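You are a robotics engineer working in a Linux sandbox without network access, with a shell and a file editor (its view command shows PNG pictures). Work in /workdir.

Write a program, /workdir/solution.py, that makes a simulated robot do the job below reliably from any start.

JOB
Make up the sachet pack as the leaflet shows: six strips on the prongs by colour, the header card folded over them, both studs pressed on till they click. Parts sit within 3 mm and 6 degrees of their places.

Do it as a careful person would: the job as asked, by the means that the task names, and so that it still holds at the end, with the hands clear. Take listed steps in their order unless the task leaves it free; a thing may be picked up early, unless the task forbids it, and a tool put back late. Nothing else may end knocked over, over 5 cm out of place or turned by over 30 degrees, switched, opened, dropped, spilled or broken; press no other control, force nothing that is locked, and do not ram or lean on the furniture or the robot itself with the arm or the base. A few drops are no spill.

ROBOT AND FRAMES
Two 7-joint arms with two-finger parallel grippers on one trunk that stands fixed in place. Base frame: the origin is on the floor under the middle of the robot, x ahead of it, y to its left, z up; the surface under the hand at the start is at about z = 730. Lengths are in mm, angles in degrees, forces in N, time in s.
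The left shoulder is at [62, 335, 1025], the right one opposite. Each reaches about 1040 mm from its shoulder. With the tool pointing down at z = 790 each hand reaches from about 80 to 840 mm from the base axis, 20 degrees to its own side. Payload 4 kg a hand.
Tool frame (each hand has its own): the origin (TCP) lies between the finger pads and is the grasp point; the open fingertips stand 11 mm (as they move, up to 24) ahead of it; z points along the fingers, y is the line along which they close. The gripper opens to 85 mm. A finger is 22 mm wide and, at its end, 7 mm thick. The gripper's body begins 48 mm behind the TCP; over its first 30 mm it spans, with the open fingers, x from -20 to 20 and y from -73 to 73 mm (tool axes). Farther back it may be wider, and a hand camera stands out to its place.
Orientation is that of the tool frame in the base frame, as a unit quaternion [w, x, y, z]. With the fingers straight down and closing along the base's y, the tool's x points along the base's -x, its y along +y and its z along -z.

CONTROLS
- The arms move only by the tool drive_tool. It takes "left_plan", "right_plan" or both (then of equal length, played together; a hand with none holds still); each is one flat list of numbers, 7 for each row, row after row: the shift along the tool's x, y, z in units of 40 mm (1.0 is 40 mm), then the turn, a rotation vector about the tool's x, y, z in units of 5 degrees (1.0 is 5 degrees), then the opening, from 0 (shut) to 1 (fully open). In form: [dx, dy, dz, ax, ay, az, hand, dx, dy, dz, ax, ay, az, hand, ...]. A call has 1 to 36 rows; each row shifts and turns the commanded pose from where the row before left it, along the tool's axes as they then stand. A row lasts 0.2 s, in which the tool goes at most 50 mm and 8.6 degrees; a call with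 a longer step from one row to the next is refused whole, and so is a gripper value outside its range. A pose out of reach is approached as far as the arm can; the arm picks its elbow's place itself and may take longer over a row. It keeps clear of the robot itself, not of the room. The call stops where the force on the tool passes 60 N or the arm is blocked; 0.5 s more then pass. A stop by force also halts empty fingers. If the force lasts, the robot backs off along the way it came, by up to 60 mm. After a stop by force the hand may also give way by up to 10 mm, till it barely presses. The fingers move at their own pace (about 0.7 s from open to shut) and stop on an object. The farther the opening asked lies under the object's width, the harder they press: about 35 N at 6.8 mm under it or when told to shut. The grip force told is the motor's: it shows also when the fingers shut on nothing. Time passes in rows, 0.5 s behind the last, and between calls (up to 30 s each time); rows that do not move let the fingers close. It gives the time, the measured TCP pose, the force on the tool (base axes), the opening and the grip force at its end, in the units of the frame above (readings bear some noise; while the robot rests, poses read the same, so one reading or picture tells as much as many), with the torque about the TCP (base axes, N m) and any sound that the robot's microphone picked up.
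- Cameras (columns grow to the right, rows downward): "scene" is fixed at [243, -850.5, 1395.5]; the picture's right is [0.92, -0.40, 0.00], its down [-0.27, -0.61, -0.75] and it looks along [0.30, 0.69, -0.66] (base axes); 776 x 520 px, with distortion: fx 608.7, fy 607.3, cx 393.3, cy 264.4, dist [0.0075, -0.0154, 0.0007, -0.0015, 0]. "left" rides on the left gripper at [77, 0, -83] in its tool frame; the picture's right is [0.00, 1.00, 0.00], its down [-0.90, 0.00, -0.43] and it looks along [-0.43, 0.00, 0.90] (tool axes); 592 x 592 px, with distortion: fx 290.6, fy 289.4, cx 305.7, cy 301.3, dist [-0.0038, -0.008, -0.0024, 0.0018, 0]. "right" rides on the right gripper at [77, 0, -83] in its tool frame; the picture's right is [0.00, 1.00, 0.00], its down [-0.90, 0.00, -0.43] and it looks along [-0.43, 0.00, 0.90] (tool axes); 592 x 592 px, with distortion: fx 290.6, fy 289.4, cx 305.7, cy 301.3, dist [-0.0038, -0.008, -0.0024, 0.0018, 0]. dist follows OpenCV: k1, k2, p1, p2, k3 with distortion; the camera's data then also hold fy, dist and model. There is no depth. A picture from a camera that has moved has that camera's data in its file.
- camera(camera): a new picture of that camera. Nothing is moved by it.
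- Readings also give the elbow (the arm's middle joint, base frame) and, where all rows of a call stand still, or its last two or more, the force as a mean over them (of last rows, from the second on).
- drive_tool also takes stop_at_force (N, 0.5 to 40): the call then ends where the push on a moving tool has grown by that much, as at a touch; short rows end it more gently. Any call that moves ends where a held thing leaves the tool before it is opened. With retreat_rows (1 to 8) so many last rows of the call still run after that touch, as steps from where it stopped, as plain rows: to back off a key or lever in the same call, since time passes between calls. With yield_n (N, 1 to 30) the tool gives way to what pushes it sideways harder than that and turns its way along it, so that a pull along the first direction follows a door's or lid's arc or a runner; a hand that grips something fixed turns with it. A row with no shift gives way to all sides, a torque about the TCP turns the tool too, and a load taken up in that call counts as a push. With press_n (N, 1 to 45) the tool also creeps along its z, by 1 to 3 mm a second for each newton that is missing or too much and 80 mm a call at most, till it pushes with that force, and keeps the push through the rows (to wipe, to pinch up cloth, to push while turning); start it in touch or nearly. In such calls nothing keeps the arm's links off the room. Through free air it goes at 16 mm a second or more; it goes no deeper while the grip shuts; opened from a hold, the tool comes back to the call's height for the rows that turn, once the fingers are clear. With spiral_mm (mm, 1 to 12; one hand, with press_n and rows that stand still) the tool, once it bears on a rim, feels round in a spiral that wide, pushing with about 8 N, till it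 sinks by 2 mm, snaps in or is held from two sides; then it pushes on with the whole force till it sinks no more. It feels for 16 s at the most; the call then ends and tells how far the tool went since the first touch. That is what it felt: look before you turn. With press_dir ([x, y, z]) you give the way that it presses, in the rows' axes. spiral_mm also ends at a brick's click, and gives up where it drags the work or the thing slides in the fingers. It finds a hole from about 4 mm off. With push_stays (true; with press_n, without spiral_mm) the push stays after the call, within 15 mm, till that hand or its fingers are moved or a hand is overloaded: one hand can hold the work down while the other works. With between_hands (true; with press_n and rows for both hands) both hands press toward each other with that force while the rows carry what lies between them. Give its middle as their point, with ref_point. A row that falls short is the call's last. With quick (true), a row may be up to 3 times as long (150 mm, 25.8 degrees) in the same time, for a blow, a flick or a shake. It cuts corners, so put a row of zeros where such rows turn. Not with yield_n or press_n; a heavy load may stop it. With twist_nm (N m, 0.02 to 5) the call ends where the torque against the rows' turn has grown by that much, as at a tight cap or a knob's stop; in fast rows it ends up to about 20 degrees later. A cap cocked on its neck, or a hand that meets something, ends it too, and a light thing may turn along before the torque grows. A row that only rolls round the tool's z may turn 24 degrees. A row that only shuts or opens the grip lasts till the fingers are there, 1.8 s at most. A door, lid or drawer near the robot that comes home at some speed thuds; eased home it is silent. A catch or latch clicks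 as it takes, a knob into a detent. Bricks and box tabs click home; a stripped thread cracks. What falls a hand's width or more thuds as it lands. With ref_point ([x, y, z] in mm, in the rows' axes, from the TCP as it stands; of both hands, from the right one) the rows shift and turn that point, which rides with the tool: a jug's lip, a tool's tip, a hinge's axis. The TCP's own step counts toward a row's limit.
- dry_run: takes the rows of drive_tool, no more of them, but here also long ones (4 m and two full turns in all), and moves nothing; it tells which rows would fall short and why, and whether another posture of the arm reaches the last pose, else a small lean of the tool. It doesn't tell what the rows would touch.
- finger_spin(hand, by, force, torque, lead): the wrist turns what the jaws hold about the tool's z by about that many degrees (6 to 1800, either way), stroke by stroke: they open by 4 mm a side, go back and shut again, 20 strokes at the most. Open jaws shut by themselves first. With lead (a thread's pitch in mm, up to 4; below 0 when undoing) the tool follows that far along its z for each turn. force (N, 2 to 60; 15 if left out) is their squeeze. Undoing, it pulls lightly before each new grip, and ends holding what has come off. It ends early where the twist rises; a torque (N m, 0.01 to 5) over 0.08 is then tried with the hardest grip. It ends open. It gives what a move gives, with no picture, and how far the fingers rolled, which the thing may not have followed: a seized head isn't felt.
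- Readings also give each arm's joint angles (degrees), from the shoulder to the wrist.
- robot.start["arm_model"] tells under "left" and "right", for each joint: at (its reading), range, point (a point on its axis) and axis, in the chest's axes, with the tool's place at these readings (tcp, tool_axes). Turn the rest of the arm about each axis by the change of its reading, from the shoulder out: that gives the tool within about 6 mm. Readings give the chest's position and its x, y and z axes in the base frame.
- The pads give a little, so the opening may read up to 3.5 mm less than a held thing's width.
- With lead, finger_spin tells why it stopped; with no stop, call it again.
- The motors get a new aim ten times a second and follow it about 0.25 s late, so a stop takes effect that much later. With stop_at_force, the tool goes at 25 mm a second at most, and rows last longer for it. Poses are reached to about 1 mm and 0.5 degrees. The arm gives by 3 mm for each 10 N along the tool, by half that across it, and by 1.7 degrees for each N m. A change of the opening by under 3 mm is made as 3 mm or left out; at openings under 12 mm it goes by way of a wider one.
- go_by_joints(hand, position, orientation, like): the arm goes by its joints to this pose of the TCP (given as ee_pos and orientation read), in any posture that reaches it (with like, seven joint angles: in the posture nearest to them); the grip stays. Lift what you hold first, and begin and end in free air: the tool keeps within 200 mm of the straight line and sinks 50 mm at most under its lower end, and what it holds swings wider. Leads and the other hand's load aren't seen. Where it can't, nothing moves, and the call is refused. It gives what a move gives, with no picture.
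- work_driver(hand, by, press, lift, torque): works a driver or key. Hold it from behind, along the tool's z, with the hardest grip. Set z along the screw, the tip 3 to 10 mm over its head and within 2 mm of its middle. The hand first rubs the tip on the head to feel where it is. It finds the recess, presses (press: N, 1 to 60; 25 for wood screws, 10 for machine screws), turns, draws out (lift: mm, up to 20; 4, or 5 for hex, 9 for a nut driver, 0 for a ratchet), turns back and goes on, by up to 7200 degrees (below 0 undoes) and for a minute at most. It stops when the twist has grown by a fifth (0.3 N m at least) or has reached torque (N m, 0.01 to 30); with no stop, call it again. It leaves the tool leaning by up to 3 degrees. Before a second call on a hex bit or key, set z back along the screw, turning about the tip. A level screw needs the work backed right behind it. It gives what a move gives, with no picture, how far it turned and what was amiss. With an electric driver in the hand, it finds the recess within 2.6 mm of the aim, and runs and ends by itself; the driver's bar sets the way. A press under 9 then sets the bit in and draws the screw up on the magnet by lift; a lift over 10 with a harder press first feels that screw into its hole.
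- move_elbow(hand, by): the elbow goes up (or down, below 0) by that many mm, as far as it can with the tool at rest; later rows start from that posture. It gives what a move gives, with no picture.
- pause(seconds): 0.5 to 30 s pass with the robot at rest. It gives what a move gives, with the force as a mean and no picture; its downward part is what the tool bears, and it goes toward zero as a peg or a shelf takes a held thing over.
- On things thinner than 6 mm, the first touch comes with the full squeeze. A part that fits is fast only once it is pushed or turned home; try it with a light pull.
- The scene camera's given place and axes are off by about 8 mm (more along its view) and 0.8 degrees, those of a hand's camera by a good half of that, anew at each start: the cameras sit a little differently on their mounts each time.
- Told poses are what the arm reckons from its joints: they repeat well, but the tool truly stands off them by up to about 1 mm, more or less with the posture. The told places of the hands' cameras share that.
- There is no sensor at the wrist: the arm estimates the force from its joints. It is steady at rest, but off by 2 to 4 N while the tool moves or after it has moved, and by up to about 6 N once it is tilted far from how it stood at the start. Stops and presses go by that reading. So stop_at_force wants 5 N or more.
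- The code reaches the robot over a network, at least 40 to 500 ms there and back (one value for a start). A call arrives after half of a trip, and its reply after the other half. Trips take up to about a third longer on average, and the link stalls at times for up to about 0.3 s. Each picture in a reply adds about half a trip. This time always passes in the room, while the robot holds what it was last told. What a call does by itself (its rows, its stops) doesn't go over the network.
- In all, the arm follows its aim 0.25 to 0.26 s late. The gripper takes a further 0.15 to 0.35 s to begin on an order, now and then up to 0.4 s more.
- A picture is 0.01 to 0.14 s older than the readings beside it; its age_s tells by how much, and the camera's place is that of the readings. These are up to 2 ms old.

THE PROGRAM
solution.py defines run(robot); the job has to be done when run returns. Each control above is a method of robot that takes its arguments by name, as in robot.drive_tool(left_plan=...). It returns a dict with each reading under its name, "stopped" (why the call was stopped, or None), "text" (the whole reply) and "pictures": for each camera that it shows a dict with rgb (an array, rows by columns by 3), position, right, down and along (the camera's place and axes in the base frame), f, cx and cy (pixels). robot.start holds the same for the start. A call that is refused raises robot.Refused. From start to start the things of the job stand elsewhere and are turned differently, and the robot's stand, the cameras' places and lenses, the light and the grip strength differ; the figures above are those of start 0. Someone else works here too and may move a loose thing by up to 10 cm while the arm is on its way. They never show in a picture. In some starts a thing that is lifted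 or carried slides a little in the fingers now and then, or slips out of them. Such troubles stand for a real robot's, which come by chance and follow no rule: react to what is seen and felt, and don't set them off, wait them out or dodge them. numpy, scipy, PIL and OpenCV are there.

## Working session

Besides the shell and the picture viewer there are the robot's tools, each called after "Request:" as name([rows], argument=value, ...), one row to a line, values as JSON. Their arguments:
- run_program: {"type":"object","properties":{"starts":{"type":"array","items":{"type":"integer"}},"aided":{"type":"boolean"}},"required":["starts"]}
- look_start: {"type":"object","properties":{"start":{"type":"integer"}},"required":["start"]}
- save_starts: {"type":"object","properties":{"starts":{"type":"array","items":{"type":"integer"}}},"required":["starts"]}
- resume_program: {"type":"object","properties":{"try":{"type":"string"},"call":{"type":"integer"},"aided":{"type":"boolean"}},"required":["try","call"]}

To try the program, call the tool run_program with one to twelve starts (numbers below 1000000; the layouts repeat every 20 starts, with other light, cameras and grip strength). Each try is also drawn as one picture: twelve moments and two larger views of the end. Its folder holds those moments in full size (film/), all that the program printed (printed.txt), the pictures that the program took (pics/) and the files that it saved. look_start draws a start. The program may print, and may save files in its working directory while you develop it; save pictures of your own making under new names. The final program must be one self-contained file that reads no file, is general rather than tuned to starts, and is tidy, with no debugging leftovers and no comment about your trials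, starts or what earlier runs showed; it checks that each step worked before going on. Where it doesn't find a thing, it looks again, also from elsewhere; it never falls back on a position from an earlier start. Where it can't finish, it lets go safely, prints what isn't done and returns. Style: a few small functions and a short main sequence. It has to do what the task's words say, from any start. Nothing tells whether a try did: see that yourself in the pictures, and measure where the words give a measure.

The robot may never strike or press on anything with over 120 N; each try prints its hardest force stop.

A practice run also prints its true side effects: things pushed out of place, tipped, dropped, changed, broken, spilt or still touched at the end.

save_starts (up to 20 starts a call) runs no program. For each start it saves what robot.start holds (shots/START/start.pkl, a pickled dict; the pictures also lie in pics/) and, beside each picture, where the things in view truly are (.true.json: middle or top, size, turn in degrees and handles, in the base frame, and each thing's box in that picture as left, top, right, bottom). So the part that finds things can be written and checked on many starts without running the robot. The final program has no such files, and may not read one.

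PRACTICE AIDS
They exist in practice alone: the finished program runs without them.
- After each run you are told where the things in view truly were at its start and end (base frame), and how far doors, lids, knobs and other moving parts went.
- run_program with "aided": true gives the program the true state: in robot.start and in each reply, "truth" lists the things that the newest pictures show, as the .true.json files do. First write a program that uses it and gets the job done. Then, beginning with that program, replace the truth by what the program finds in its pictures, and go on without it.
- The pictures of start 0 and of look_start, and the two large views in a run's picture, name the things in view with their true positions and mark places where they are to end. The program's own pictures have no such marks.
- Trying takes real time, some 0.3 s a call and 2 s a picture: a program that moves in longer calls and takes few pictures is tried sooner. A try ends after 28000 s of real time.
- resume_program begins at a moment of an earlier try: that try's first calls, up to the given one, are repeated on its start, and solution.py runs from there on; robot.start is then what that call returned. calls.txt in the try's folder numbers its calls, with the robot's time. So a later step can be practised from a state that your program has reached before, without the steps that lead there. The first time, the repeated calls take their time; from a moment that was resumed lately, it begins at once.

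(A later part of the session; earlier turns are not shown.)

View /workdir/v/all_scene.png

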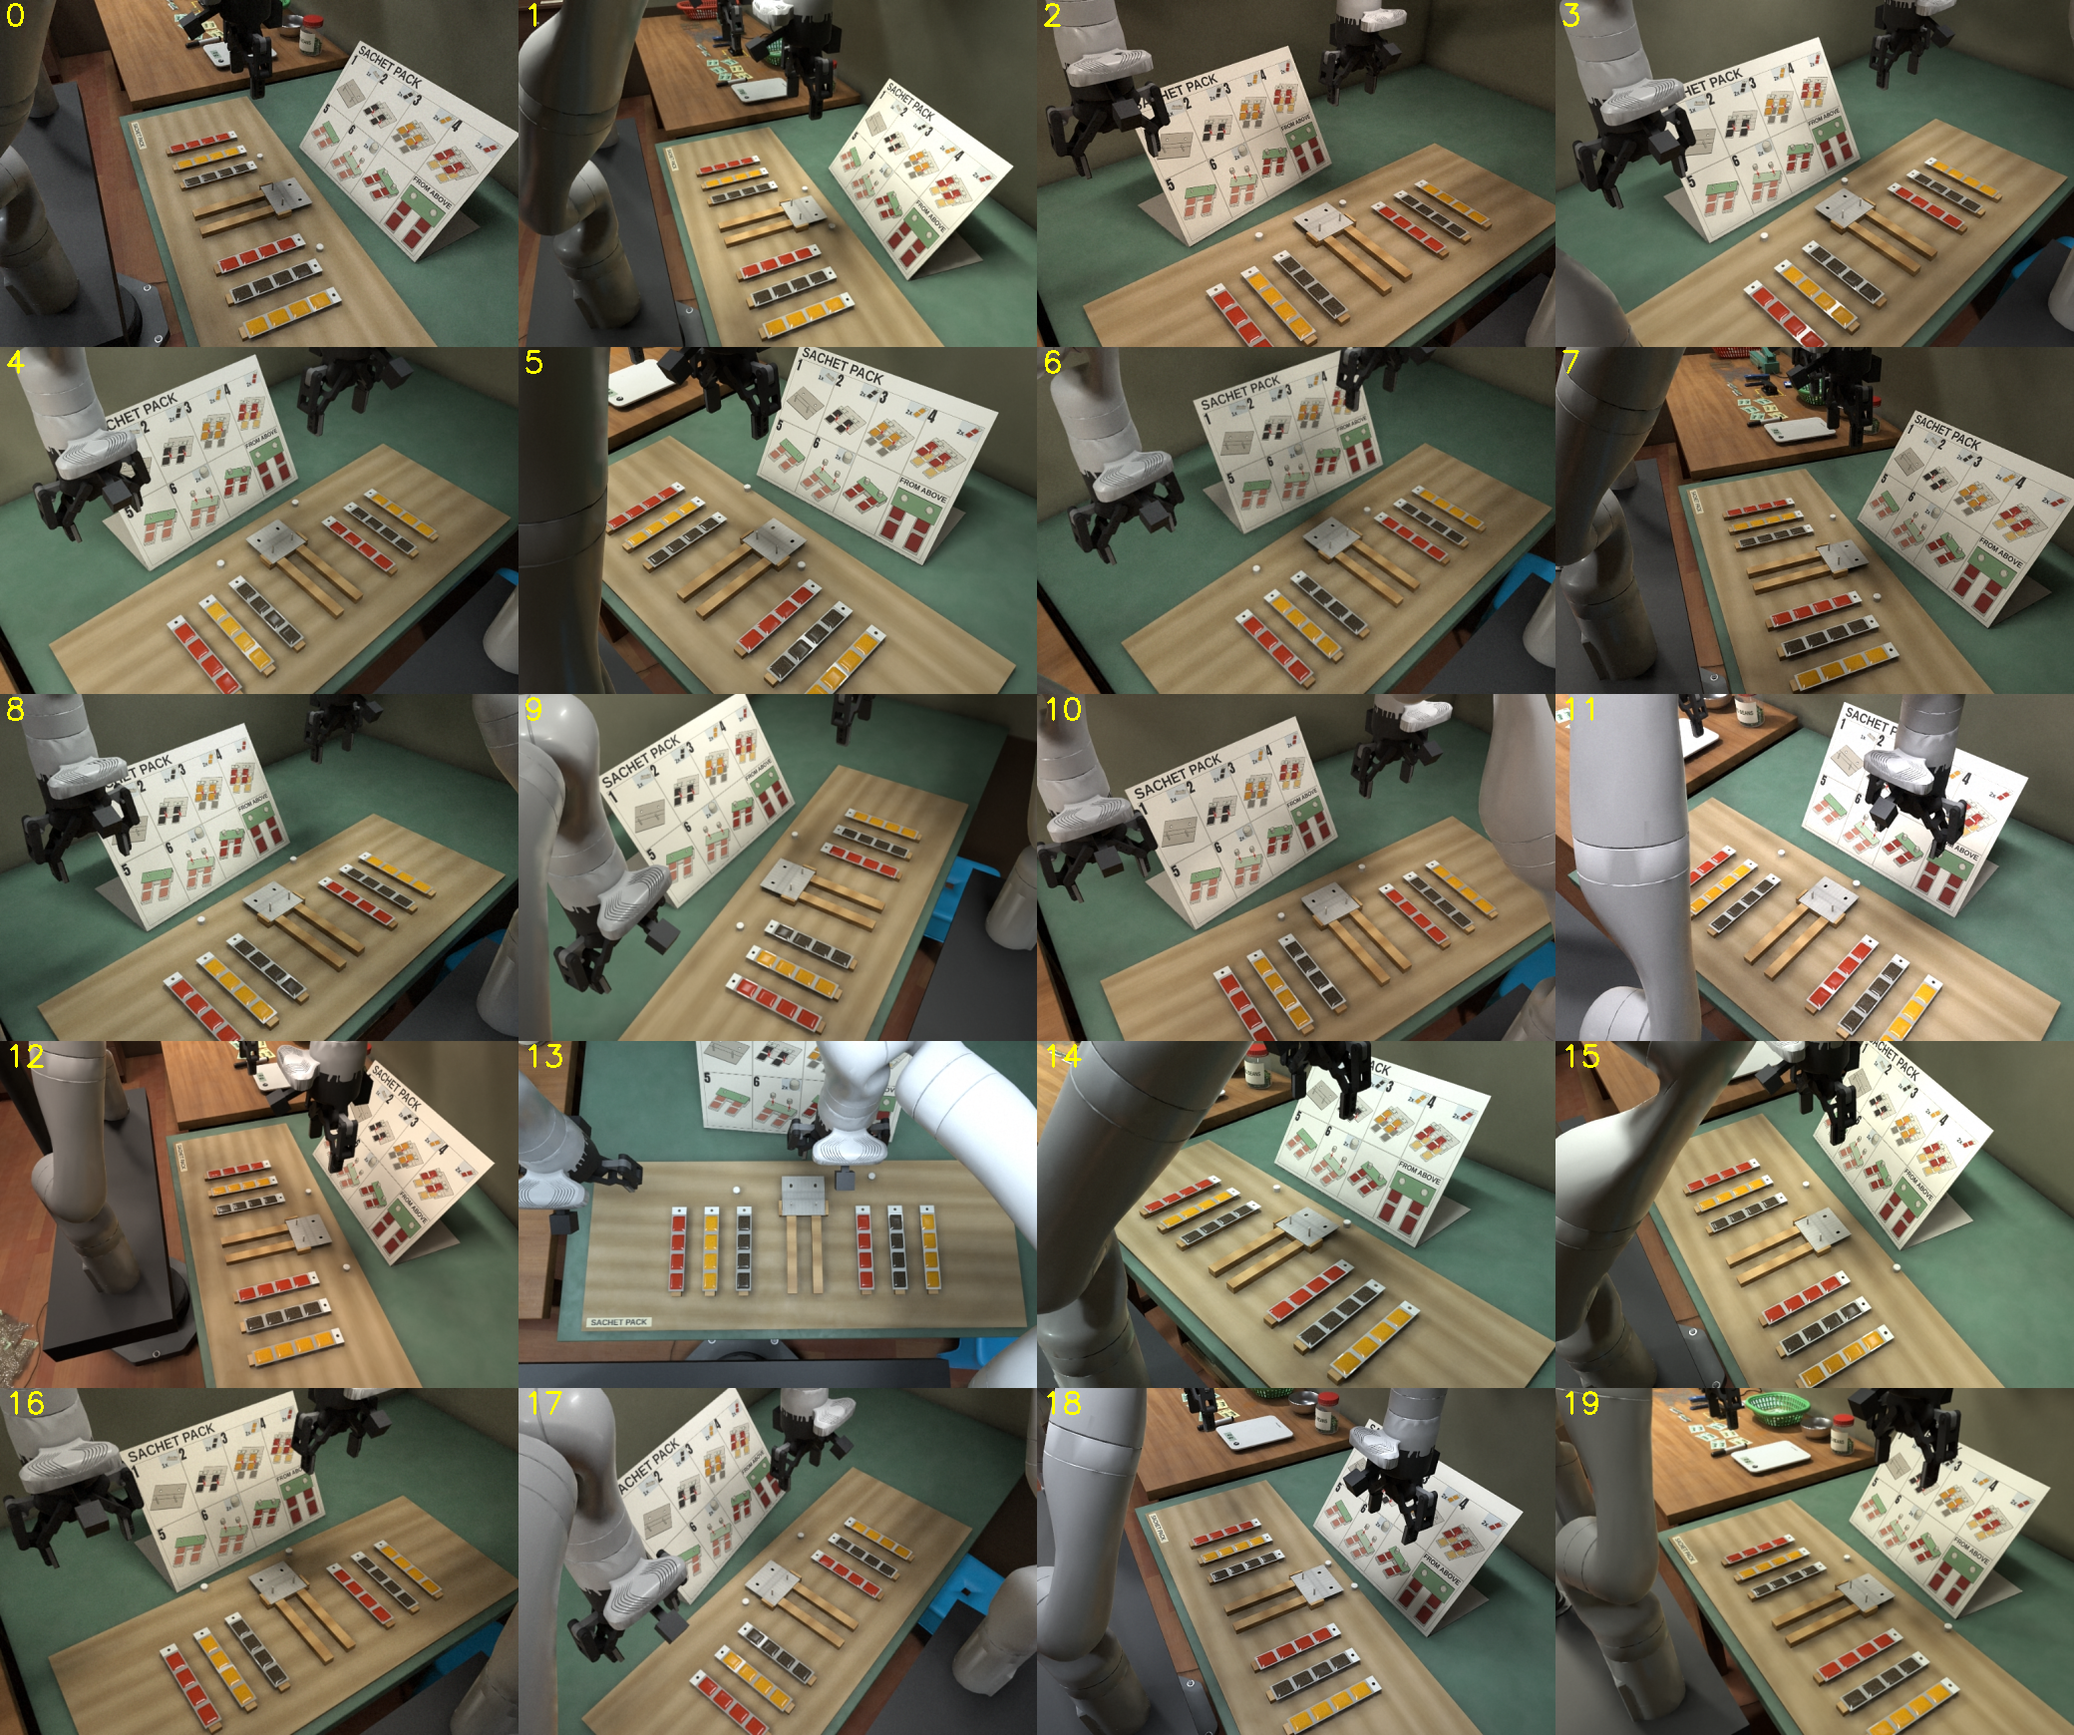

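```bash
cd /workdir; python3 -c "
import pickle, numpy as np, cv2, json
for s in range(20):
    d=pickle.load(open(f'shots/{s}/start.pkl','rb'))
    T={}
    for c in ['scene','right','left']:
        for t in json.load(open(f'shots/{s}/pics/000_{c}.true.json'))['things']:
            T[(t['name'],tuple(t['centre']))]=t
    o=[]
    for (n,c),t in sorted(T.items()):
        if n in('header card','fastener stud','sachet pack leaflet'): o.append((n[:6],c[:2],t['yaw']))
    print(s,d['left_ee_pos'],d['right_ee_pos'],d['right_orientation'],o)
    print('     ',d['right_joint angles'],d['pictures']['right']['f'],d['pictures']['right']['cx'],d['pictures']['right']['dist'])
"
```

```text
0 [541.8, 40.0, 1097.1] [460.2, -289.2, 1068.4] [0.001, 0.0, 1.0, 0.0] [('fasten', (552.0, -434.0), -39.0), ('fasten', (554.0, -124.0), 31.0), ('header', (526.0, -280.0), -90.0)]
      [-42.6, 33.3, -82.3, 86.1, 33.0, 89.0, 141.1] 290.6 305.7 [-0.0038 -0.008  -0.0024  0.0018  0.    ]
1 [444.6, 114.8, 1078.3] [449.3, -305.9, 1088.1] [0.001, 0.001, 1.0, 0.0] [('fasten', (542.0, -300.0), -173.0), ('fasten', (545.0, -147.0), 171.0), ('header', (476.0, -230.0), -90.0)]
      [-47.0, 31.1, -84.0, 85.2, 30.9, 91.0, 144.6] 290.6 305.7 [-0.0038 -0.008  -0.0024  0.0018  0.    ]
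2 [530.5, 116.9, 1019.6] [538.2, -322.0, 995.5] [0.001, 0.0, 1.0, 0.0] [('fasten', (528.0, -307.0), 30.0), ('fasten', (547.0, -106.0), -56.0), ('header', (476.0, -230.0), -90.0), ('sachet', (739.0, -182.0), -81.0)]
      [-33.9, 39.4, -63.9, 81.8, 35.4, 80.4, 149.5] 290.6 305.7 [-0.0038 -0.008  -0.0024  0.0018  0.    ]
3 [527.1, 132.5, 1010.2] [498.3, -365.2, 1006.2] [0.002, 0.0, 1.0, 0.0] [('fasten', (557.0, -64.0), -53.0), ('fasten', (566.0, -301.0), -44.0), ('header', (476.0, -230.0), -90.0)]
      [35.8, 28.2, 62.5, 91.2, -25.7, 76.2, -149.9] 290.6 305.7 [-0.0038 -0.008  -0.0024  0.0018  0.    ]
4 [530.0, 120.2, 996.6] [407.7, -211.9, 1085.8] [-0.001, 0.001, 1.0, 0.0] [('fasten', (530.0, -61.0), 168.0), ('fasten', (563.0, -294.0), 14.0), ('header', (476.0, -180.0), -90.0)]
      [-34.2, 20.6, -73.5, 89.2, 19.7, 85.0, 139.9] 290.6 305.7 [-0.0038 -0.008  -0.0024  0.0018  0.    ]
5 [442.1, 126.4, 1057.9] [418.7, -191.5, 1072.3] [0.001, 0.002, 1.0, 0.001] [('fasten', (495.0, -255.0), 151.0), ('fasten', (577.0, -22.0), 102.0), ('header', (476.0, -180.0), -90.0)]
      [-16.8, 15.8, -49.5, 89.0, 12.1, 80.6, 146.3] 290.6 305.7 [-0.0038 -0.008  -0.0024  0.0018  0.    ]
6 [523.4, 146.3, 1000.8] [470.4, -272.7, 1088.5] [0.001, 0.001, 1.0, 0.0] [('fasten', (509.0, -355.0), -103.0), ('fasten', (546.0, -60.0), 156.0), ('header', (476.0, -230.0), -90.0)]
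      [-36.7, 29.9, -74.7, 81.0, 28.7, 90.3, 144.4] 290.6 305.7 [-0.0038 -0.008  -0.0024  0.0018  0.    ]
7 [538.2, 73.5, 1037.7] [479.2, -256.7, 1053.7] [0.0, 0.0, 1.0, 0.0] [('fasten', (513.0, -366.0), -81.0), ('fasten', (548.0, -73.0), 135.0), ('header', (476.0, -230.0), -90.0)]
      [-33.8, 33.7, -75.1, 84.3, 32.5, 86.6, 139.4] 290.6 305.7 [-0.0038 -0.008  -0.0024  0.0018  0.    ]
8 [536.4, 82.6, 994.8] [545.4, -434.2, 999.4] [0.0, 0.0, 1.0, 0.0] [('fasten', (559.0, -94.0), 178.0), ('fasten', (577.0, -368.0), 5.0)]
      [17.8, 33.6, 51.9, 80.1, -26.3, 78.8, -145.6] 290.6 305.7 [-0.0038 -0.008  -0.0024  0.0018  0.    ]
9 [516.6, 168.9, 996.8] [429.8, -332.9, 1084.2] [0.001, 0.001, 1.0, 0.0] [('fasten', (527.0, -80.0), 92.0), ('fasten', (555.0, -364.0), -128.0), ('header', (476.0, -230.0), -90.0)]
      [120.8, -38.3, 77.9, 92.3, 37.6, 95.6, 138.2] 290.6 305.7 [-0.0038 -0.008  -0.0024  0.0018  0.    ]
10 [535.0, 95.3, 996.3] [495.8, -383.9, 1010.1] [0.001, 0.0, 1.0, 0.0] [('fasten', (530.0, -180.0), -90.0), ('fasten', (554.0, -407.0), -61.0), ('header', (476.0, -280.0), -90.0)]
      [39.7, 36.6, 80.2, 90.9, -36.3, 83.4, -137.0] 290.6 305.7 [-0.0038 -0.008  -0.0024  0.0018  0.    ]
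11 [517.1, 166.4, 997.1] [499.3, -379.5, 1018.8] [0.001, -0.001, 1.0, 0.0] [('fasten', (542.0, -61.0), 45.0), ('fasten', (574.0, -246.0), -155.0), ('header', (476.0, -230.0), -90.0)]
      [28.9, 24.8, 53.1, 88.9, -20.3, 76.3, -153.4] 290.6 305.7 [-0.0038 -0.008  -0.0024  0.0018  0.    ]
12 [456.2, 55.9, 994.2] [481.0, -402.5, 1066.1] [0.001, 0.001, 1.0, -0.001] [('fasten', (548.0, -198.0), 92.0), ('fasten', (551.0, -446.0), -135.0), ('header', (476.0, -330.0), -90.0)]
      [29.4, 21.6, 57.6, 85.1, -18.2, 83.2, -151.6] 290.6 305.7 [-0.0038 -0.008  -0.0024  0.0018  0.    ]
13 [438.4, 136.8, 1042.6] [499.2, -213.8, 1016.6] [0.0, -0.001, 1.0, 0.0] [('fasten', (516.0, -38.0), -12.0), ('fasten', (546.0, -329.0), 91.0), ('header', (476.0, -180.0), -90.0)]
      [-17.6, 30.1, -52.4, 84.0, 24.1, 77.7, 143.9] 290.6 305.7 [-0.0038 -0.008  -0.0024  0.0018  0.    ]
14 [451.9, 83.4, 1089.5] [450.0, -303.8, 1047.6] [0.0, 0.0, 1.0, 0.0] [('fasten', (553.0, -82.0), -43.0), ('fasten', (570.0, -271.0), -118.0), ('header', (476.0, -230.0), -90.0)]
      [-46.9, 37.0, -88.0, 91.1, 36.9, 87.9, 137.8] 290.6 305.7 [-0.0038 -0.008  -0.0024  0.0018  0.    ]
15 [451.5, 86.4, 1090.2] [478.8, -257.0, 1057.4] [0.0, 0.001, 1.0, 0.0] [('fasten', (542.0, -92.0), 141.0), ('fasten', (576.0, -388.0), -154.0), ('header', (476.0, -230.0), -90.0)]
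      [-34.0, 33.9, -76.0, 83.8, 32.9, 87.4, 139.1] 290.6 305.7 [-0.0038 -0.008  -0.0024  0.0018  0.    ]
16 [448.5, 102.9, 1078.1] [458.5, -292.2, 1059.0] [0.001, 0.001, 1.0, 0.0] [('fasten', (567.0, -307.0), -130.0), ('fasten', (575.0, -98.0), 125.0), ('header', (476.0, -230.0), -90.0)]
      [-43.6, 34.8, -84.1, 87.9, 34.7, 88.3, 139.5] 290.6 305.7 [-0.0038 -0.008  -0.0024  0.0018  0.    ]
17 [452.2, 83.1, 1053.5] [512.2, -328.2, 1002.8] [0.001, 0.0, 1.0, 0.0] [('fasten', (516.0, -157.0), -143.0), ('fasten', (539.0, -382.0), 23.0), ('header', (476.0, -230.0), -90.0), ('sachet', (735.0, -273.0), -82.0)]
      [-36.0, 33.7, -60.3, 86.2, 29.6, 77.3, 153.3] 290.6 305.7 [-0.0038 -0.008  -0.0024  0.0018  0.    ]
18 [373.9, 33.2, 1059.8] [556.3, -361.2, 1004.9] [0.0, -0.001, 1.0, 0.0] [('fasten', (561.0, -181.0), -13.0), ('fasten', (575.0, -271.0), -168.0), ('header', (476.0, -230.0), -90.0), ('sachet', (716.0, -232.0), -86.0)]
      [26.1, 33.3, 51.6, 79.3, -26.0, 79.6, -154.4] 290.6 305.7 [-0.0038 -0.008  -0.0024  0.0018  0.    ]
19 [375.7, 22.4, 1042.6] [451.2, -434.6, 1089.8] [0.0, -0.001, 1.0, 0.0] [('fasten', (545.0, -206.0), -152.0), ('fasten', (574.0, -493.0), -165.0), ('header', (476.0, -330.0), -90.0)]
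      [27.8, 17.6, 59.4, 85.3, -15.1, 85.7, -148.3] 290.6 305.7 [-0.0038 -0.008  -0.0024  0.0018  0.    ]
```

```bash
cd /workdir; python3 -c "
import pickle, numpy as np, cv2, json
d=pickle.load(open('shots/2/start.pkl','rb'))
im=d['pictures']['scene']['rgb']
cv2.imwrite('v/a.png',cv2.resize(im[50:400,120:560,::-1],None,fx=3,fy=3,interpolation=cv2.INTER_CUBIC))
"
```

```text
(no output)
```

View /workdir/v/a.png

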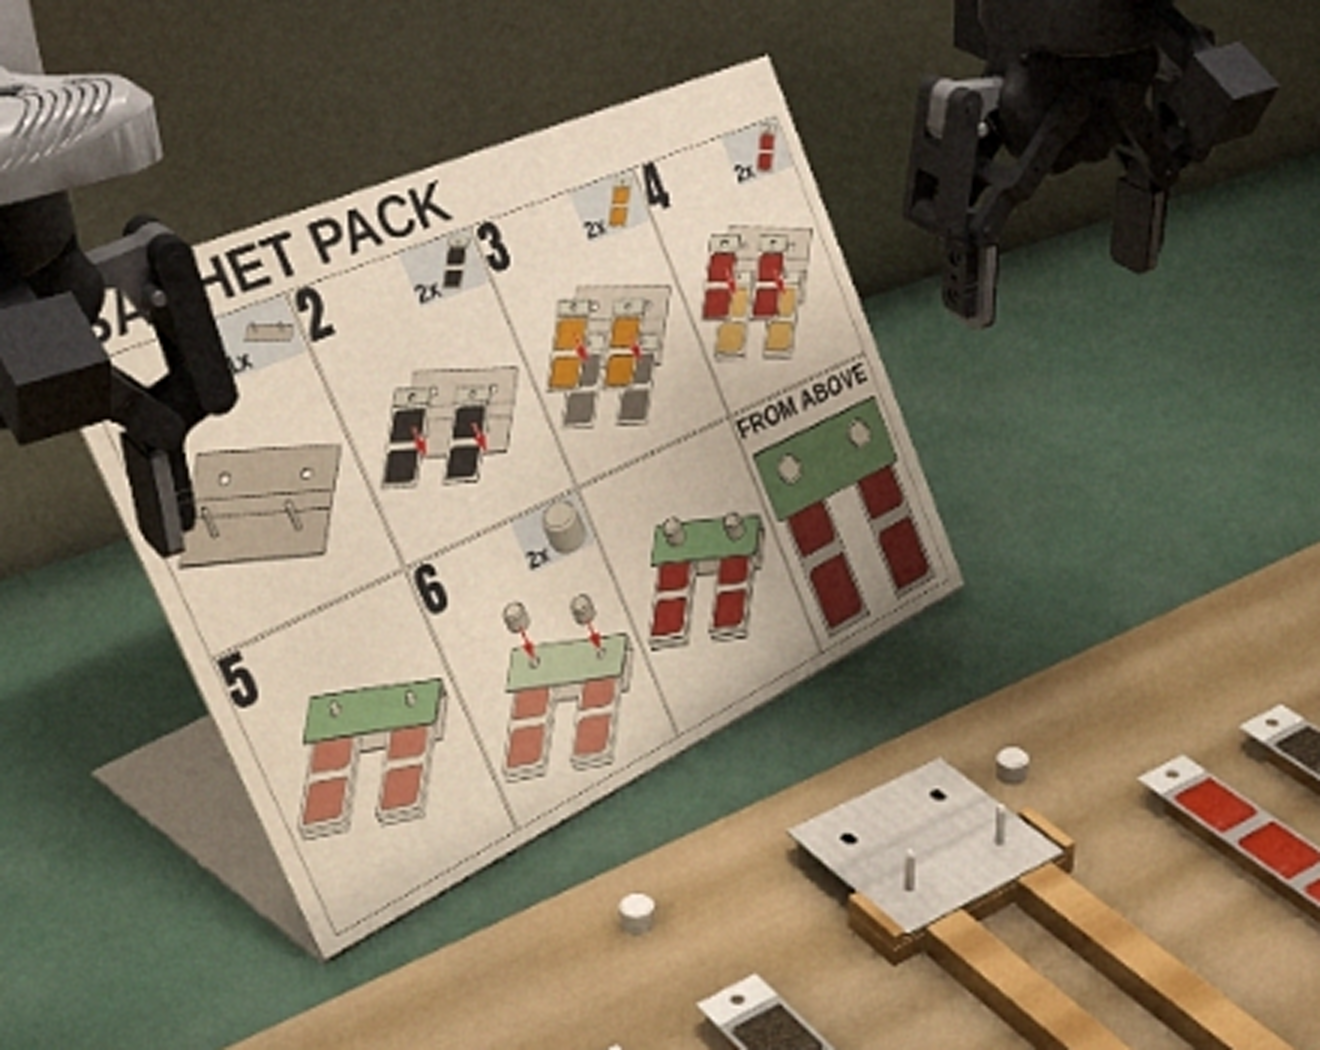

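```bash
cd /workdir; mkdir -p dev; cat > dev/lib.py <<'EOF'
import pickle
import numpy as np
import cv2
from scipy.spatial.transform import Rotation as Rot

DOWN = np.diag([-1.0, 1.0, -1.0])

def orient(yaw=0.0, pitch=0.0, roll=0.0):
    """pitch>0: fingers point toward the robot (-x)"""
    return (Rot.from_euler('z', yaw, degrees=True) * Rot.from_euler('y', pitch, degrees=True) * Rot.from_euler('x', roll, degrees=True)).as_matrix() @ DOWN

class Arm:
    def __init__(s, robot, side):
        s.robot, s.side = robot, side
        s.last = robot.start
        s.grip = min(1.0, s.last[side + '_opening'] / 85)
        s.n = 0
    @property
    def p(s): return np.array(s.last[s.side + '_ee_pos'], float)
    @property
    def R(s):
        w, x, y, z = s.last[s.side + '_orientation']
        return Rot.from_quat([x, y, z, w]).as_matrix()
    @property
    def f(s): return np.array(s.last[s.side + '_force'], float)
    @property
    def opening(s): return s.last[s.side + '_opening']
    def rows(s, way, step=40, turn=7.5):
        p, R = s.p, s.R
        out = []
        for q, Q in way:
            q = np.array(q, float)
            rv = Rot.from_matrix(R.T @ Q).as_rotvec(degrees=True)
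            n = max(1, int(np.ceil(max(np.linalg.norm(q - p) / step, np.linalg.norm(rv) / turn))))
            d = (q - p) / n
            dR = Rot.from_rotvec(rv / n, degrees=True).as_matrix()
            for i in range(n):
                out.append([*(R.T @ d / 40), *(rv / n / 5), s.grip])
                R = R @ dR
            p = q
        return out
    def play(s, rows, **kw):
        for i in range(0, len(rows), 36):
            s.last = s.robot.drive_tool(**{s.side + '_plan': [float(v) for r in rows[i:i + 36] for v in r]}, **kw)
            if s.last['stopped']: break
        return s.last
    def go(s, p, R=None, step=40, turn=7.5, grip=None, **kw):
        if grip is not None: s.grip = grip / 85
        return s.play(s.rows([(p, s.R if R is None else R)], step, turn), **kw)
    def hand(s, mm, n=1):
        s.grip = mm / 85
        return s.play([[0] * 6 + [s.grip]] * n)
    def say(s, tag):
        e = Rot.from_matrix(s.R @ DOWN.T).as_euler('ZYX', degrees=True)
        l = s.last
        print(tag, 't', l['time'], 'p', s.p, 'ypr', e.round(1), 'f', s.f, 'tq', l[s.side + '_wrist_torque'], 'op', s.opening, 'gf', l[s.side + '_finger_force'], 'stop', l['stopped'], [x for x in l['text'].split('\n') if not x.startswith(('left_', 'right_', 'time', 'chest'))])
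    def shot(s, name, cam=None):
        r = s.robot.camera(camera=cam or s.side)
        pic = r['pictures'][cam or s.side]
        d = {k: v for k, v in r.items() if k != 'pictures'}
        d['pic'] = pic
        pickle.dump(d, open(name + '.pkl', 'wb'))
        return r

def things(r, name):
    t = r['truth']
    if isinstance(t, dict): t = t['things']
    return [x for x in t if x['name'] == name]
EOF
cat > dev/e1.py <<'EOF'
def run(robot):
    a = Arm(robot, 'right')
    print(robot.start['truth'])
    cx, cy = 526, -280
    r = a.go([cx-20, cy, 900], orient())
    print(r['text']); print(r.keys(), r['pictures'].keys())
    a.say('a'); a.shot('s1')
    a.go([cx, cy, 810], orient()); a.say('b'); a.shot('s2')
    a.go([cx+50, cy, 800], orient()); a.say('b'); a.shot('s3')
    a.go([cx-20, cy-60, 810], orient(90)); a.say('c'); a.shot('s4')
    a.go([cx-20, cy+60, 810], orient(-90)); a.say('c'); a.shot('s5')
    a.go([cx+20, cy+30, 810], orient(-90,-25)); a.say('c'); a.shot('s6')
    a.go([500, -155, 800], orient()); a.say('d'); a.shot('s7')
    a.go([500, -155, 785], orient(), grip=45); a.say('d'); a.shot('s8')
    a.hand(0); a.say('e'); a.shot('s9')
    a.go([500, -155, 810], orient(-90,-25), grip=85); a.say('d'); a.shot('s10')
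    a.go([500, -230, 900], orient()); a.say('d')
EOF
cat dev/lib.py dev/e1.py > solution.py
```

```text
(no output)
```

Request:
run_program(starts=[0], aided=true)

```text
start 0: the program ran to its end; ended at 37 s after 21 calls; force stops 0; side effects: none; picture: runs/002_start0/film.png
truly, at the start (base frame, mm): pepper strip middle [500.0, -155.0, 754.0], turned -90.0 degrees; pepper strip middle [500.0, -473.0, 754.0], turned -90.0 degrees; turmeric strip middle [500.0, -87.0, 754.0], turned -90.0 degrees; turmeric strip middle [500.0, -541.0, 754.0], turned -90.0 degrees; chilli strip middle [500.0, -19.0, 754.0], turned -90.0 degrees; chilli strip middle [500.0, -405.0, 754.0], turned -90.0 degrees; fastener stud middle [554.0, -124.0, 746.0], turned 31.0 degrees; fastener stud middle [552.0, -434.0, 746.0], turned -39.0 degrees; header card middle [526.0, -280.0, 764.0], turned -90.0 degrees; header card spine middle [551.0, -280.0, 755.0], turned to -0.0 degrees (shut 90.0, open 0.0); sachet pack work board middle [455.0, -280.0, 744.0], turned -90.0 degrees; header card front middle [576.0, -280.0, 755.0], turned to -0.0 degrees (shut 90.0, open 0.0); second sachet of the other chilli strip middle [452.0, -405.0, 754.0], turned to 0.0 degrees (shut -60.0, open 60.0); third sachet of the other chilli strip middle [412.0, -405.0, 754.0], turned to -0.0 degrees (shut -60.0, open 60.0); second sachet of the first pepper strip middle [452.0, -155.0, 754.0], turned to 0.0 degrees (shut -60.0, open 60.0); third sachet of the first pepper strip middle [412.0, -155.0, 754.0], turned to -0.0 degrees (shut -60.0, open 60.0)
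truly, at the end (base frame, mm): pepper strip middle [500.0, -155.0, 754.0], turned -90.0 degrees; pepper strip middle [500.0, -473.0, 754.0], turned -90.0 degrees; turmeric strip middle [500.0, -87.0, 754.0], turned -90.0 degrees; turmeric strip middle [500.0, -541.0, 754.0], turned -90.0 degrees; chilli strip middle [500.0, -19.0, 754.0], turned -90.0 degrees; chilli strip middle [500.0, -405.0, 754.0], turned -90.0 degrees; fastener stud middle [554.0, -124.0, 746.0], turned 31.0 degrees; fastener stud middle [552.0, -434.0, 746.0], turned -39.0 degrees; header card middle [526.0, -280.0, 764.0], turned -90.0 degrees; header card spine middle [551.0, -280.0, 755.0], turned to -0.0 degrees (shut 90.0, open 0.0); header card front middle [576.0, -280.0, 755.0], turned to -0.0 degrees (shut 90.0, open 0.0); second sachet of the first pepper strip middle [452.0, -155.0, 754.0], turned to 0.0 degrees (shut -60.0, open 60.0); sachet pack work board middle [455.0, -280.0, 744.0], turned -90.0 degrees; third sachet of the first pepper strip middle [412.0, -155.0, 754.0], turned to -0.0 degrees (shut -60.0, open 60.0); last sachet of the first pepper strip middle [372.0, -155.0, 754.0], turned to 0.0 degrees (shut -60.0, open 60.0); second sachet of the first turmeric strip middle [452.0, -87.0, 754.0], turned to 0.0 degrees (shut -60.0, open 60.0)
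truly, parts that move: header card spine turns from 90 (shut) to 0 (open) degrees: -0 at the start, -0 to -0 on the way, -0 at the end; header card front turns from 90 (shut) to 0 (open) degrees: -0 at the start, -0 to -0 on the way, -0 at the end; second sachet of the other chilli strip turns from -60 (shut) to 60 (open) degrees: 0 at the start, 0 to 0 on the way, 0 at the end; third sachet of the other chilli strip turns from -60 (shut) to 60 (open) degrees: -0 at the start, -0 to -0 on the way, -0 at the end; second sachet of the first pepper strip turns from -60 (shut) to 60 (open) degrees: 0 at the start, 0 to 0 on the way, 0 at the end; third sachet of the first pepper strip turns from -60 (shut) to 60 (open) degrees: -0 at the start, -0 to -0 on the way, -0 at the end; second sachet of the other pepper strip turns from -60 (shut) to 60 (open) degrees: 0 at the start, 0 to 0 on the way, 0 at the end; last sachet of the other chilli strip turns from -60 (shut) to 60 (open) degrees: 0 at the start, 0 to 0 on the way, 0 at the end
ht_elbow', "right joints allow a turn about the tool's z of", 'chest position', 'chest axes', 'truth', 'pictures']) dict_keys([])
a t 1.9 p [ 505.9 -279.7  899.5] ypr [0. 0. 0.] f [-1.3  0.3  0.4] tq [0.1, -0.01, -0.02] op 85.0 gf 0.1 stop None ["right joints allow a turn about the tool's z of: [360.0, -60.0]"]
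b t 4.0 p [ 525.8 -279.6  810.5] ypr [0. 0. 0.] f [-1.3 -0.8  0.8] tq [0.12, -0.21, -0.03] op 85.0 gf 0.0 stop None ["right joints allow a turn about the tool's z of: [360.0, -60.0]"]
b t 5.8 p [ 575.9 -279.6  799.9] ypr [0.  0.1 0.1] f [-0.7  0.7  0.3] tq [0.04, 0.03, 0.04] op 85.0 gf 0.1 stop None ["right joints allow a turn about the tool's z of: [360.0, -50.0]"]
c t 9.6 p [ 531.2 -319.2  807. ] ypr [58.  -0.1  0.1] f [-1.2  1.3  1.3] tq [-0.1, 0.07, -0.09] op 85.0 gf 0.0 stop None ['right hand out of reach, approached as far as the arm can: row 9 (row 9: joint 7 at its end (1 is at the shoulder); short by 4.0 mm and 4.0 degrees)', "right joints allow a turn about the tool's z of: [360.0, 0.0]"]
c t 15.0 p [ 506.2 -220.   808.1] ypr [-90.2  -0.3   0. ] f [ 0.  -0.8  0.8] tq [0.23, 0.05, 0.01] op 85.0 gf 0.0 stop None ["right joints allow a turn about the tool's z of: [310.0, -160.0]"]
c t 17.1 p [ 546.3 -250.2  810.4] ypr [-90.  -24.9   0.2] f [ 0.2 -0.3  1.2] tq [-0.06, -0.02, 0.05] op 85.0 gf 0.0 stop None ["right joints allow a turn about the tool's z of: [200.0, -150.0]"]
d t 21.1 p [ 499.6 -154.4  799.9] ypr [0.  0.1 0.1] f [-1.  -0.9  0.8] tq [0.14, -0.13, -0.04] op 85.0 gf 0.1 stop None ["right joints allow a turn about the tool's z of: [360.0, -70.0]"]
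d t 23.3 p [ 499.9 -155.3  785.4] ypr [-0.1  0.1  0.1] f [-0.9 -1.3  1.4] tq [0.29, 0.02, 0.01] op 45.1 gf 0.0 stop None ["right joints allow a turn about the tool's z of: [360.0, -70.0]"]
e t 25.5 p [ 499.9 -155.3  785.5] ypr [-0.1  0.1  0.1] f [-0.9 -1.4  1.5] tq [0.3, 0.01, 0.0] op 0.0 gf 28.3 stop None ["right joints allow a turn about the tool's z of: [360.0, -70.0]"]
d t 32.8 p [ 500.5 -154.6  809.2] ypr [-86.6 -24.7  -0.7] f [-0.9 -0.1  0.6] tq [0.05, -0.01, -0.04] op 85.0 gf 0.0 stop None ['right hand out of reach, approached as far as the arm can: row 13 (row 13: the arm would meet the other arm; short by 1.0 mm and 4.0 degrees)', "right joints allow a turn about the tool's z of: [70.0, -10.0]"]
d t 36.7 p [ 500.2 -231.   900. ] ypr [ 0.5 -0.3  0.1] f [-0.5 -1.9 -0.1] tq [0.53, 0.11, 0.05] op 85.0 gf 0.1 stop None ["right joints allow a turn about the tool's z of: [360.0, -60.0]"]
```

```bash
cd /workdir; ls runs/002_start0 runs/002_start0/pics; head -c 2500 runs/002_start0/printed.txt | tail -c 1200; cat runs/002_start0/calls.txt | cut -c1-200
```

```text
runs/002_start0:
calls.txt
film
film.png
pics
printed.txt
s1.pkl
s10.pkl
s2.pkl
s3.pkl
s4.pkl
s5.pkl
s6.pkl
s7.pkl
s8.pkl
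s9.pkl
solution.py

runs/002_start0/pics:
000_left.json
000_left.png
000_right.json
000_right.png
000_scene.json
000_scene.png
002_right.json
002_right.png
004_right.json
004_right.png
007_right.json
007_right.png
009_right.json
009_right.png
012_right.json
012_right.png
014_right.json
014_right.png
017_right.json
017_right.png
019_right.json
019_right.png
021_right.json
021_right.png
024_right.json
024_right.png
 card spine', 'centre': [551.0, -280.0, 755.0], 'moves': 'turns', 'axis': [0.0, -1.0, 0.0], 'pivot': [544.0, -280.0, 755.0], 'now': -0.0, 'shut_open': [90.0, 0.0]}, {'name': 'sachet pack work board', 'centre': [455.0, -280.0, 744.0], 'size': [900.0, 360.0, 28.0], 'yaw': -90.0, 'tilt': 0, 'foot_top_z': [730.0, 758.0]}, {'name': 'header card front', 'centre': [576.0, -280.0, 755.0], 'handles': [[586.0, -280.0, 755.0]], 'moves': 'turns', 'axis': [0.0, -1.0, 0.0], 'pivot': [558.0, -280.0, 755.0], 'now': -0.0, 'shut_open': [90.0, 0.0]}, {'name': 'second sachet of the other chilli strip', 'centre': [452.0, -405.0, 754.0], 'moves': 'turns', 'axis': [0.0, -1.0, 0.0], 'pivot': [472.0, -405.0, 754.0], 'now': 0.0, 'shut_open': [-60.0, 60.0]}, {'name': 'third sachet of the other chilli strip', 'centre': [412.0, -405.0, 754.0], 'moves': 'turns', 'axis': [0.0, -1.0, 0.0], 'pivot': [432.0, -405.0, 754.0], 'now': -0.0, 'shut_open': [-60.0, 60.0]}, {'name': 'second sachet of the first pepper strip', 'centre': [452.0, -155.0, 754.0], 'moves': 'turns', 'axis': [0.0, -1.0, 0.0], 'pivot': [472.0, -155.0, 754.0], 'now': 0.0, 'shut_open': [-60.0, 60.0]}, {'name': 'third sachet of the first pepper strip',1 1.9 s drive_tool
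2 2.2 s camera
3 4.0 s drive_tool
4 4.4 s camera
5 5.8 s drive_tool
6 6.1 s camera
7 9.6 s drive_tool
8 9.9 s camera
9 15.0 s drive_tool
10 15.3 s camera
11 17.1 s drive_tool
12 17.5 s camera
13 21.1 s drive_tool
14 21.5 s camera
15 23.3 s drive_tool
16 23.6 s camera
17 25.5 s drive_tool
18 25.9 s camera
19 32.8 s drive_tool
20 33.3 s camera
21 36.7 s drive_tool
```

```bash
cd /workdir; cat > dev/mont.py <<'EOF'
import sys, pickle, numpy as np, cv2
# usage: mont.py out scale cols files...
out, sc, cols = sys.argv[1], float(sys.argv[2]), int(sys.argv[3])
ims=[]
for f in sys.argv[4:]:
    crop=None
    if ':' in f:
        f,c=f.split(':'); crop=list(map(int,c.split(',')))
    im = pickle.load(open(f,'rb'))['pic']['rgb'][:,:,::-1] if f.endswith('pkl') else cv2.imread(f)
    if crop: im=im[crop[1]:crop[3],crop[0]:crop[2]]
    im=cv2.resize(np.ascontiguousarray(im),None,fx=sc,fy=sc,interpolation=cv2.INTER_CUBIC if sc>1 else cv2.INTER_AREA)
    cv2.putText(im,f.split('/')[-1][:-4],(5,20),0,0.6,(0,255,255),2)
    ims.append(im)
H=max(i.shape[0] for i in ims); W=max(i.shape[1] for i in ims)
ims=[np.pad(i,((0,H-i.shape[0]),(0,W-i.shape[1]),(0,0))) for i in ims]
while len(ims)%cols: ims.append(np.zeros_like(ims[0]))
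cv2.imwrite(out,np.vstack([np.hstack(ims[i:i+cols]) for i in range(0,len(ims),cols)]))
EOF
R=runs/002_start0; python3 dev/mont.py v/a.png 1 3 $R/s{2,3,4,5,6,7,8,9,10}.pkl
```

```text
(no output)
```

View /workdir/v/a.png

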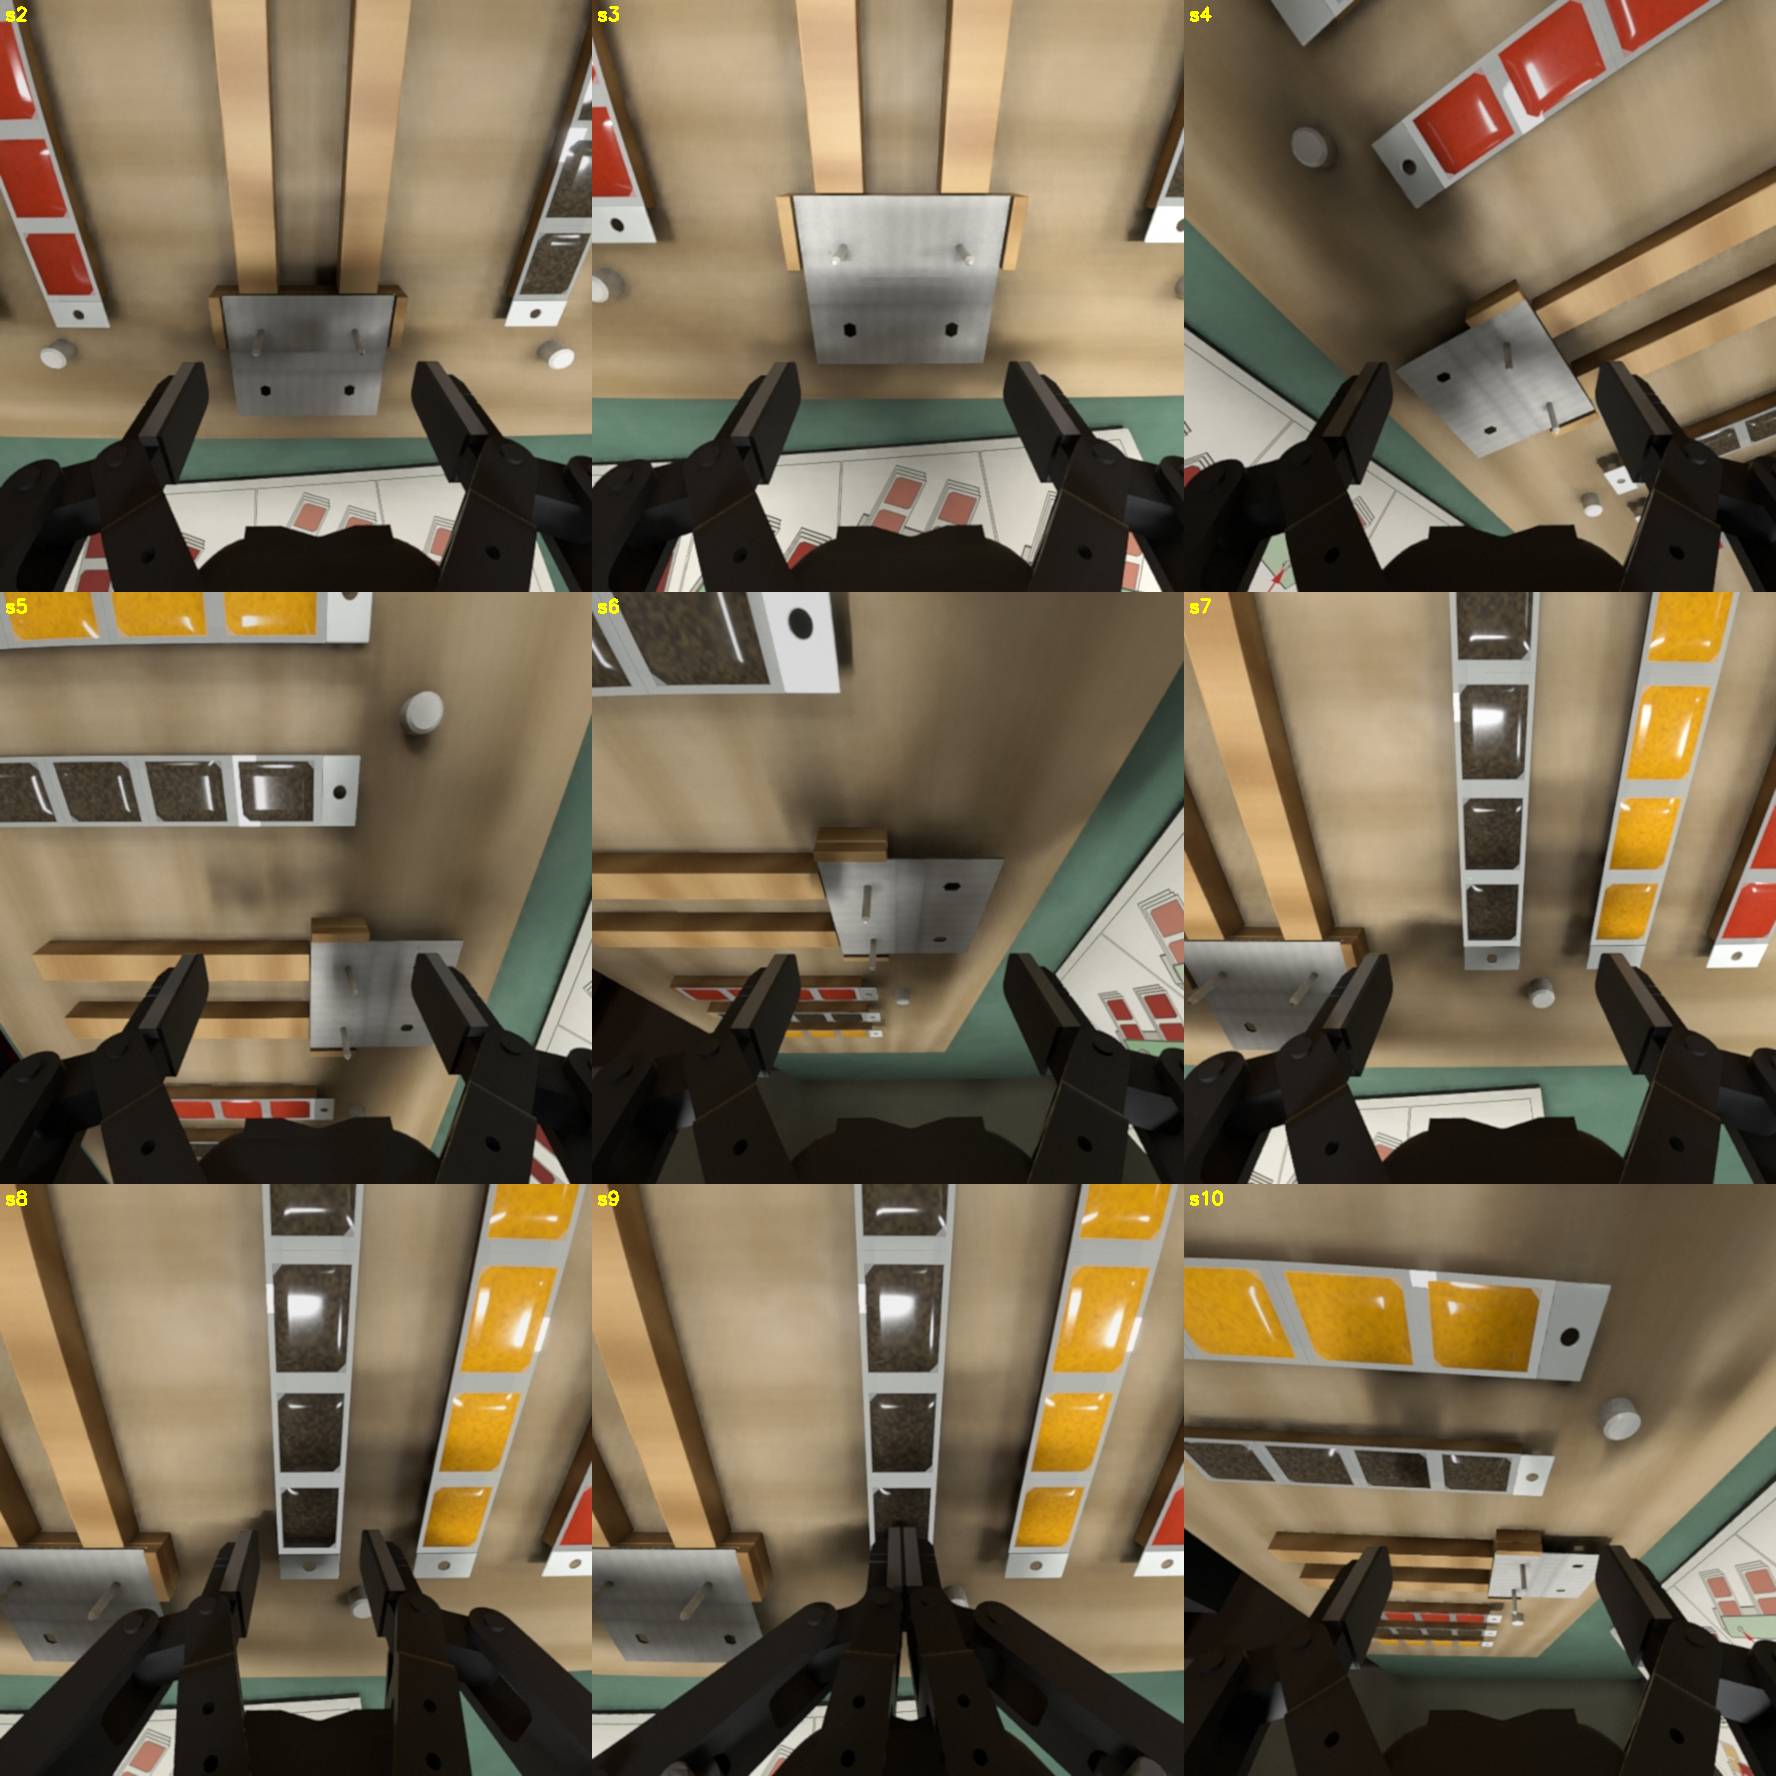

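```bash
cd /workdir; cat > dev/vis.py <<'EOF'
import pickle, numpy as np, cv2
def load(f):
    return pickle.load(open(f,'rb'))
def K(p): return np.array([[p['f'],0,p['cx']],[0,p['fy'],p['cy']],[0,0,1.]])
def axes(p): return np.array([p['right'],p['down'],p['along']],float)
def project(p,X):
    X=np.asarray(X,float); c=(X-p['position'])@axes(p).T
    x,y=c[...,0]/c[...,2],c[...,1]/c[...,2]
    k1,k2,p1,p2,k3=p['dist']; r2=x*x+y*y
    g=1+k1*r2+k2*r2*r2+k3*r2**3
    return np.stack([p['f']*(x*g+2*p1*x*y+p2*(r2+2*x*x))+p['cx'],p['fy']*(y*g+p1*(r2+2*y*y)+2*p2*x*y)+p['cy']],-1)
def ray(p,uv):
    n=cv2.undistortPoints(np.array(uv,float).reshape(-1,1,2),K(p),np.array(p['dist'],float)).reshape(-1,2)
    d=np.c_[n,np.ones(len(n))]@axes(p)
    return d/np.linalg.norm(d,axis=1,keepdims=True)
def onz(p,uv,z):
    d=ray(p,uv); return p['position']+d*((z-p['position'][2])/d[:,2:3])
def topview(p,x0,x1,y0,y1,z,s=8,grid=10):
    xs=np.arange(x0,x1,1/s); ys=np.arange(y0,y1,1/s)
    X=np.stack([*np.meshgrid(xs,ys,indexing='ij'),np.full((len(xs),len(ys)),z)],-1)
    uv=project(p,X).astype(np.float32)
    im=cv2.remap(p['rgb'],uv[...,0],uv[...,1],cv2.INTER_CUBIC)[:,:,::-1].copy()
    if grid:
        for x in range(int(np.ceil(x0/grid))*grid,int(x1),grid):
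            r=int((x-x0)*s); im[r,::3]=(255,255,0); cv2.putText(im,str(x),(0,r),0,0.4,(255,255,0),1)
        for y in range(int(np.ceil(y0/grid))*grid,int(y1),grid):
            c=int((y-y0)*s); im[::3,c]=(255,255,0); cv2.putText(im,str(y),(c,12),0,0.4,(255,255,0),1)
    return im
EOF
cd dev; python3 -c "
from vis import *
R='../runs/002_start0/'
a=topview(load(R+'s3.pkl')['pic'],495,605,-340,-220,755.5)
b=topview(load(R+'s5.pkl')['pic'],460,570,-190,-110,755)
cv2.imwrite('../v/a.png',np.hstack([a,b]))
"; cd ..; python3 dev/mont.py v/b.png 4 2 runs/002_start0/s6.pkl:200,220,430,400 runs/002_start0/s10.pkl:260,230,490,460
```

```text
(no output)
```

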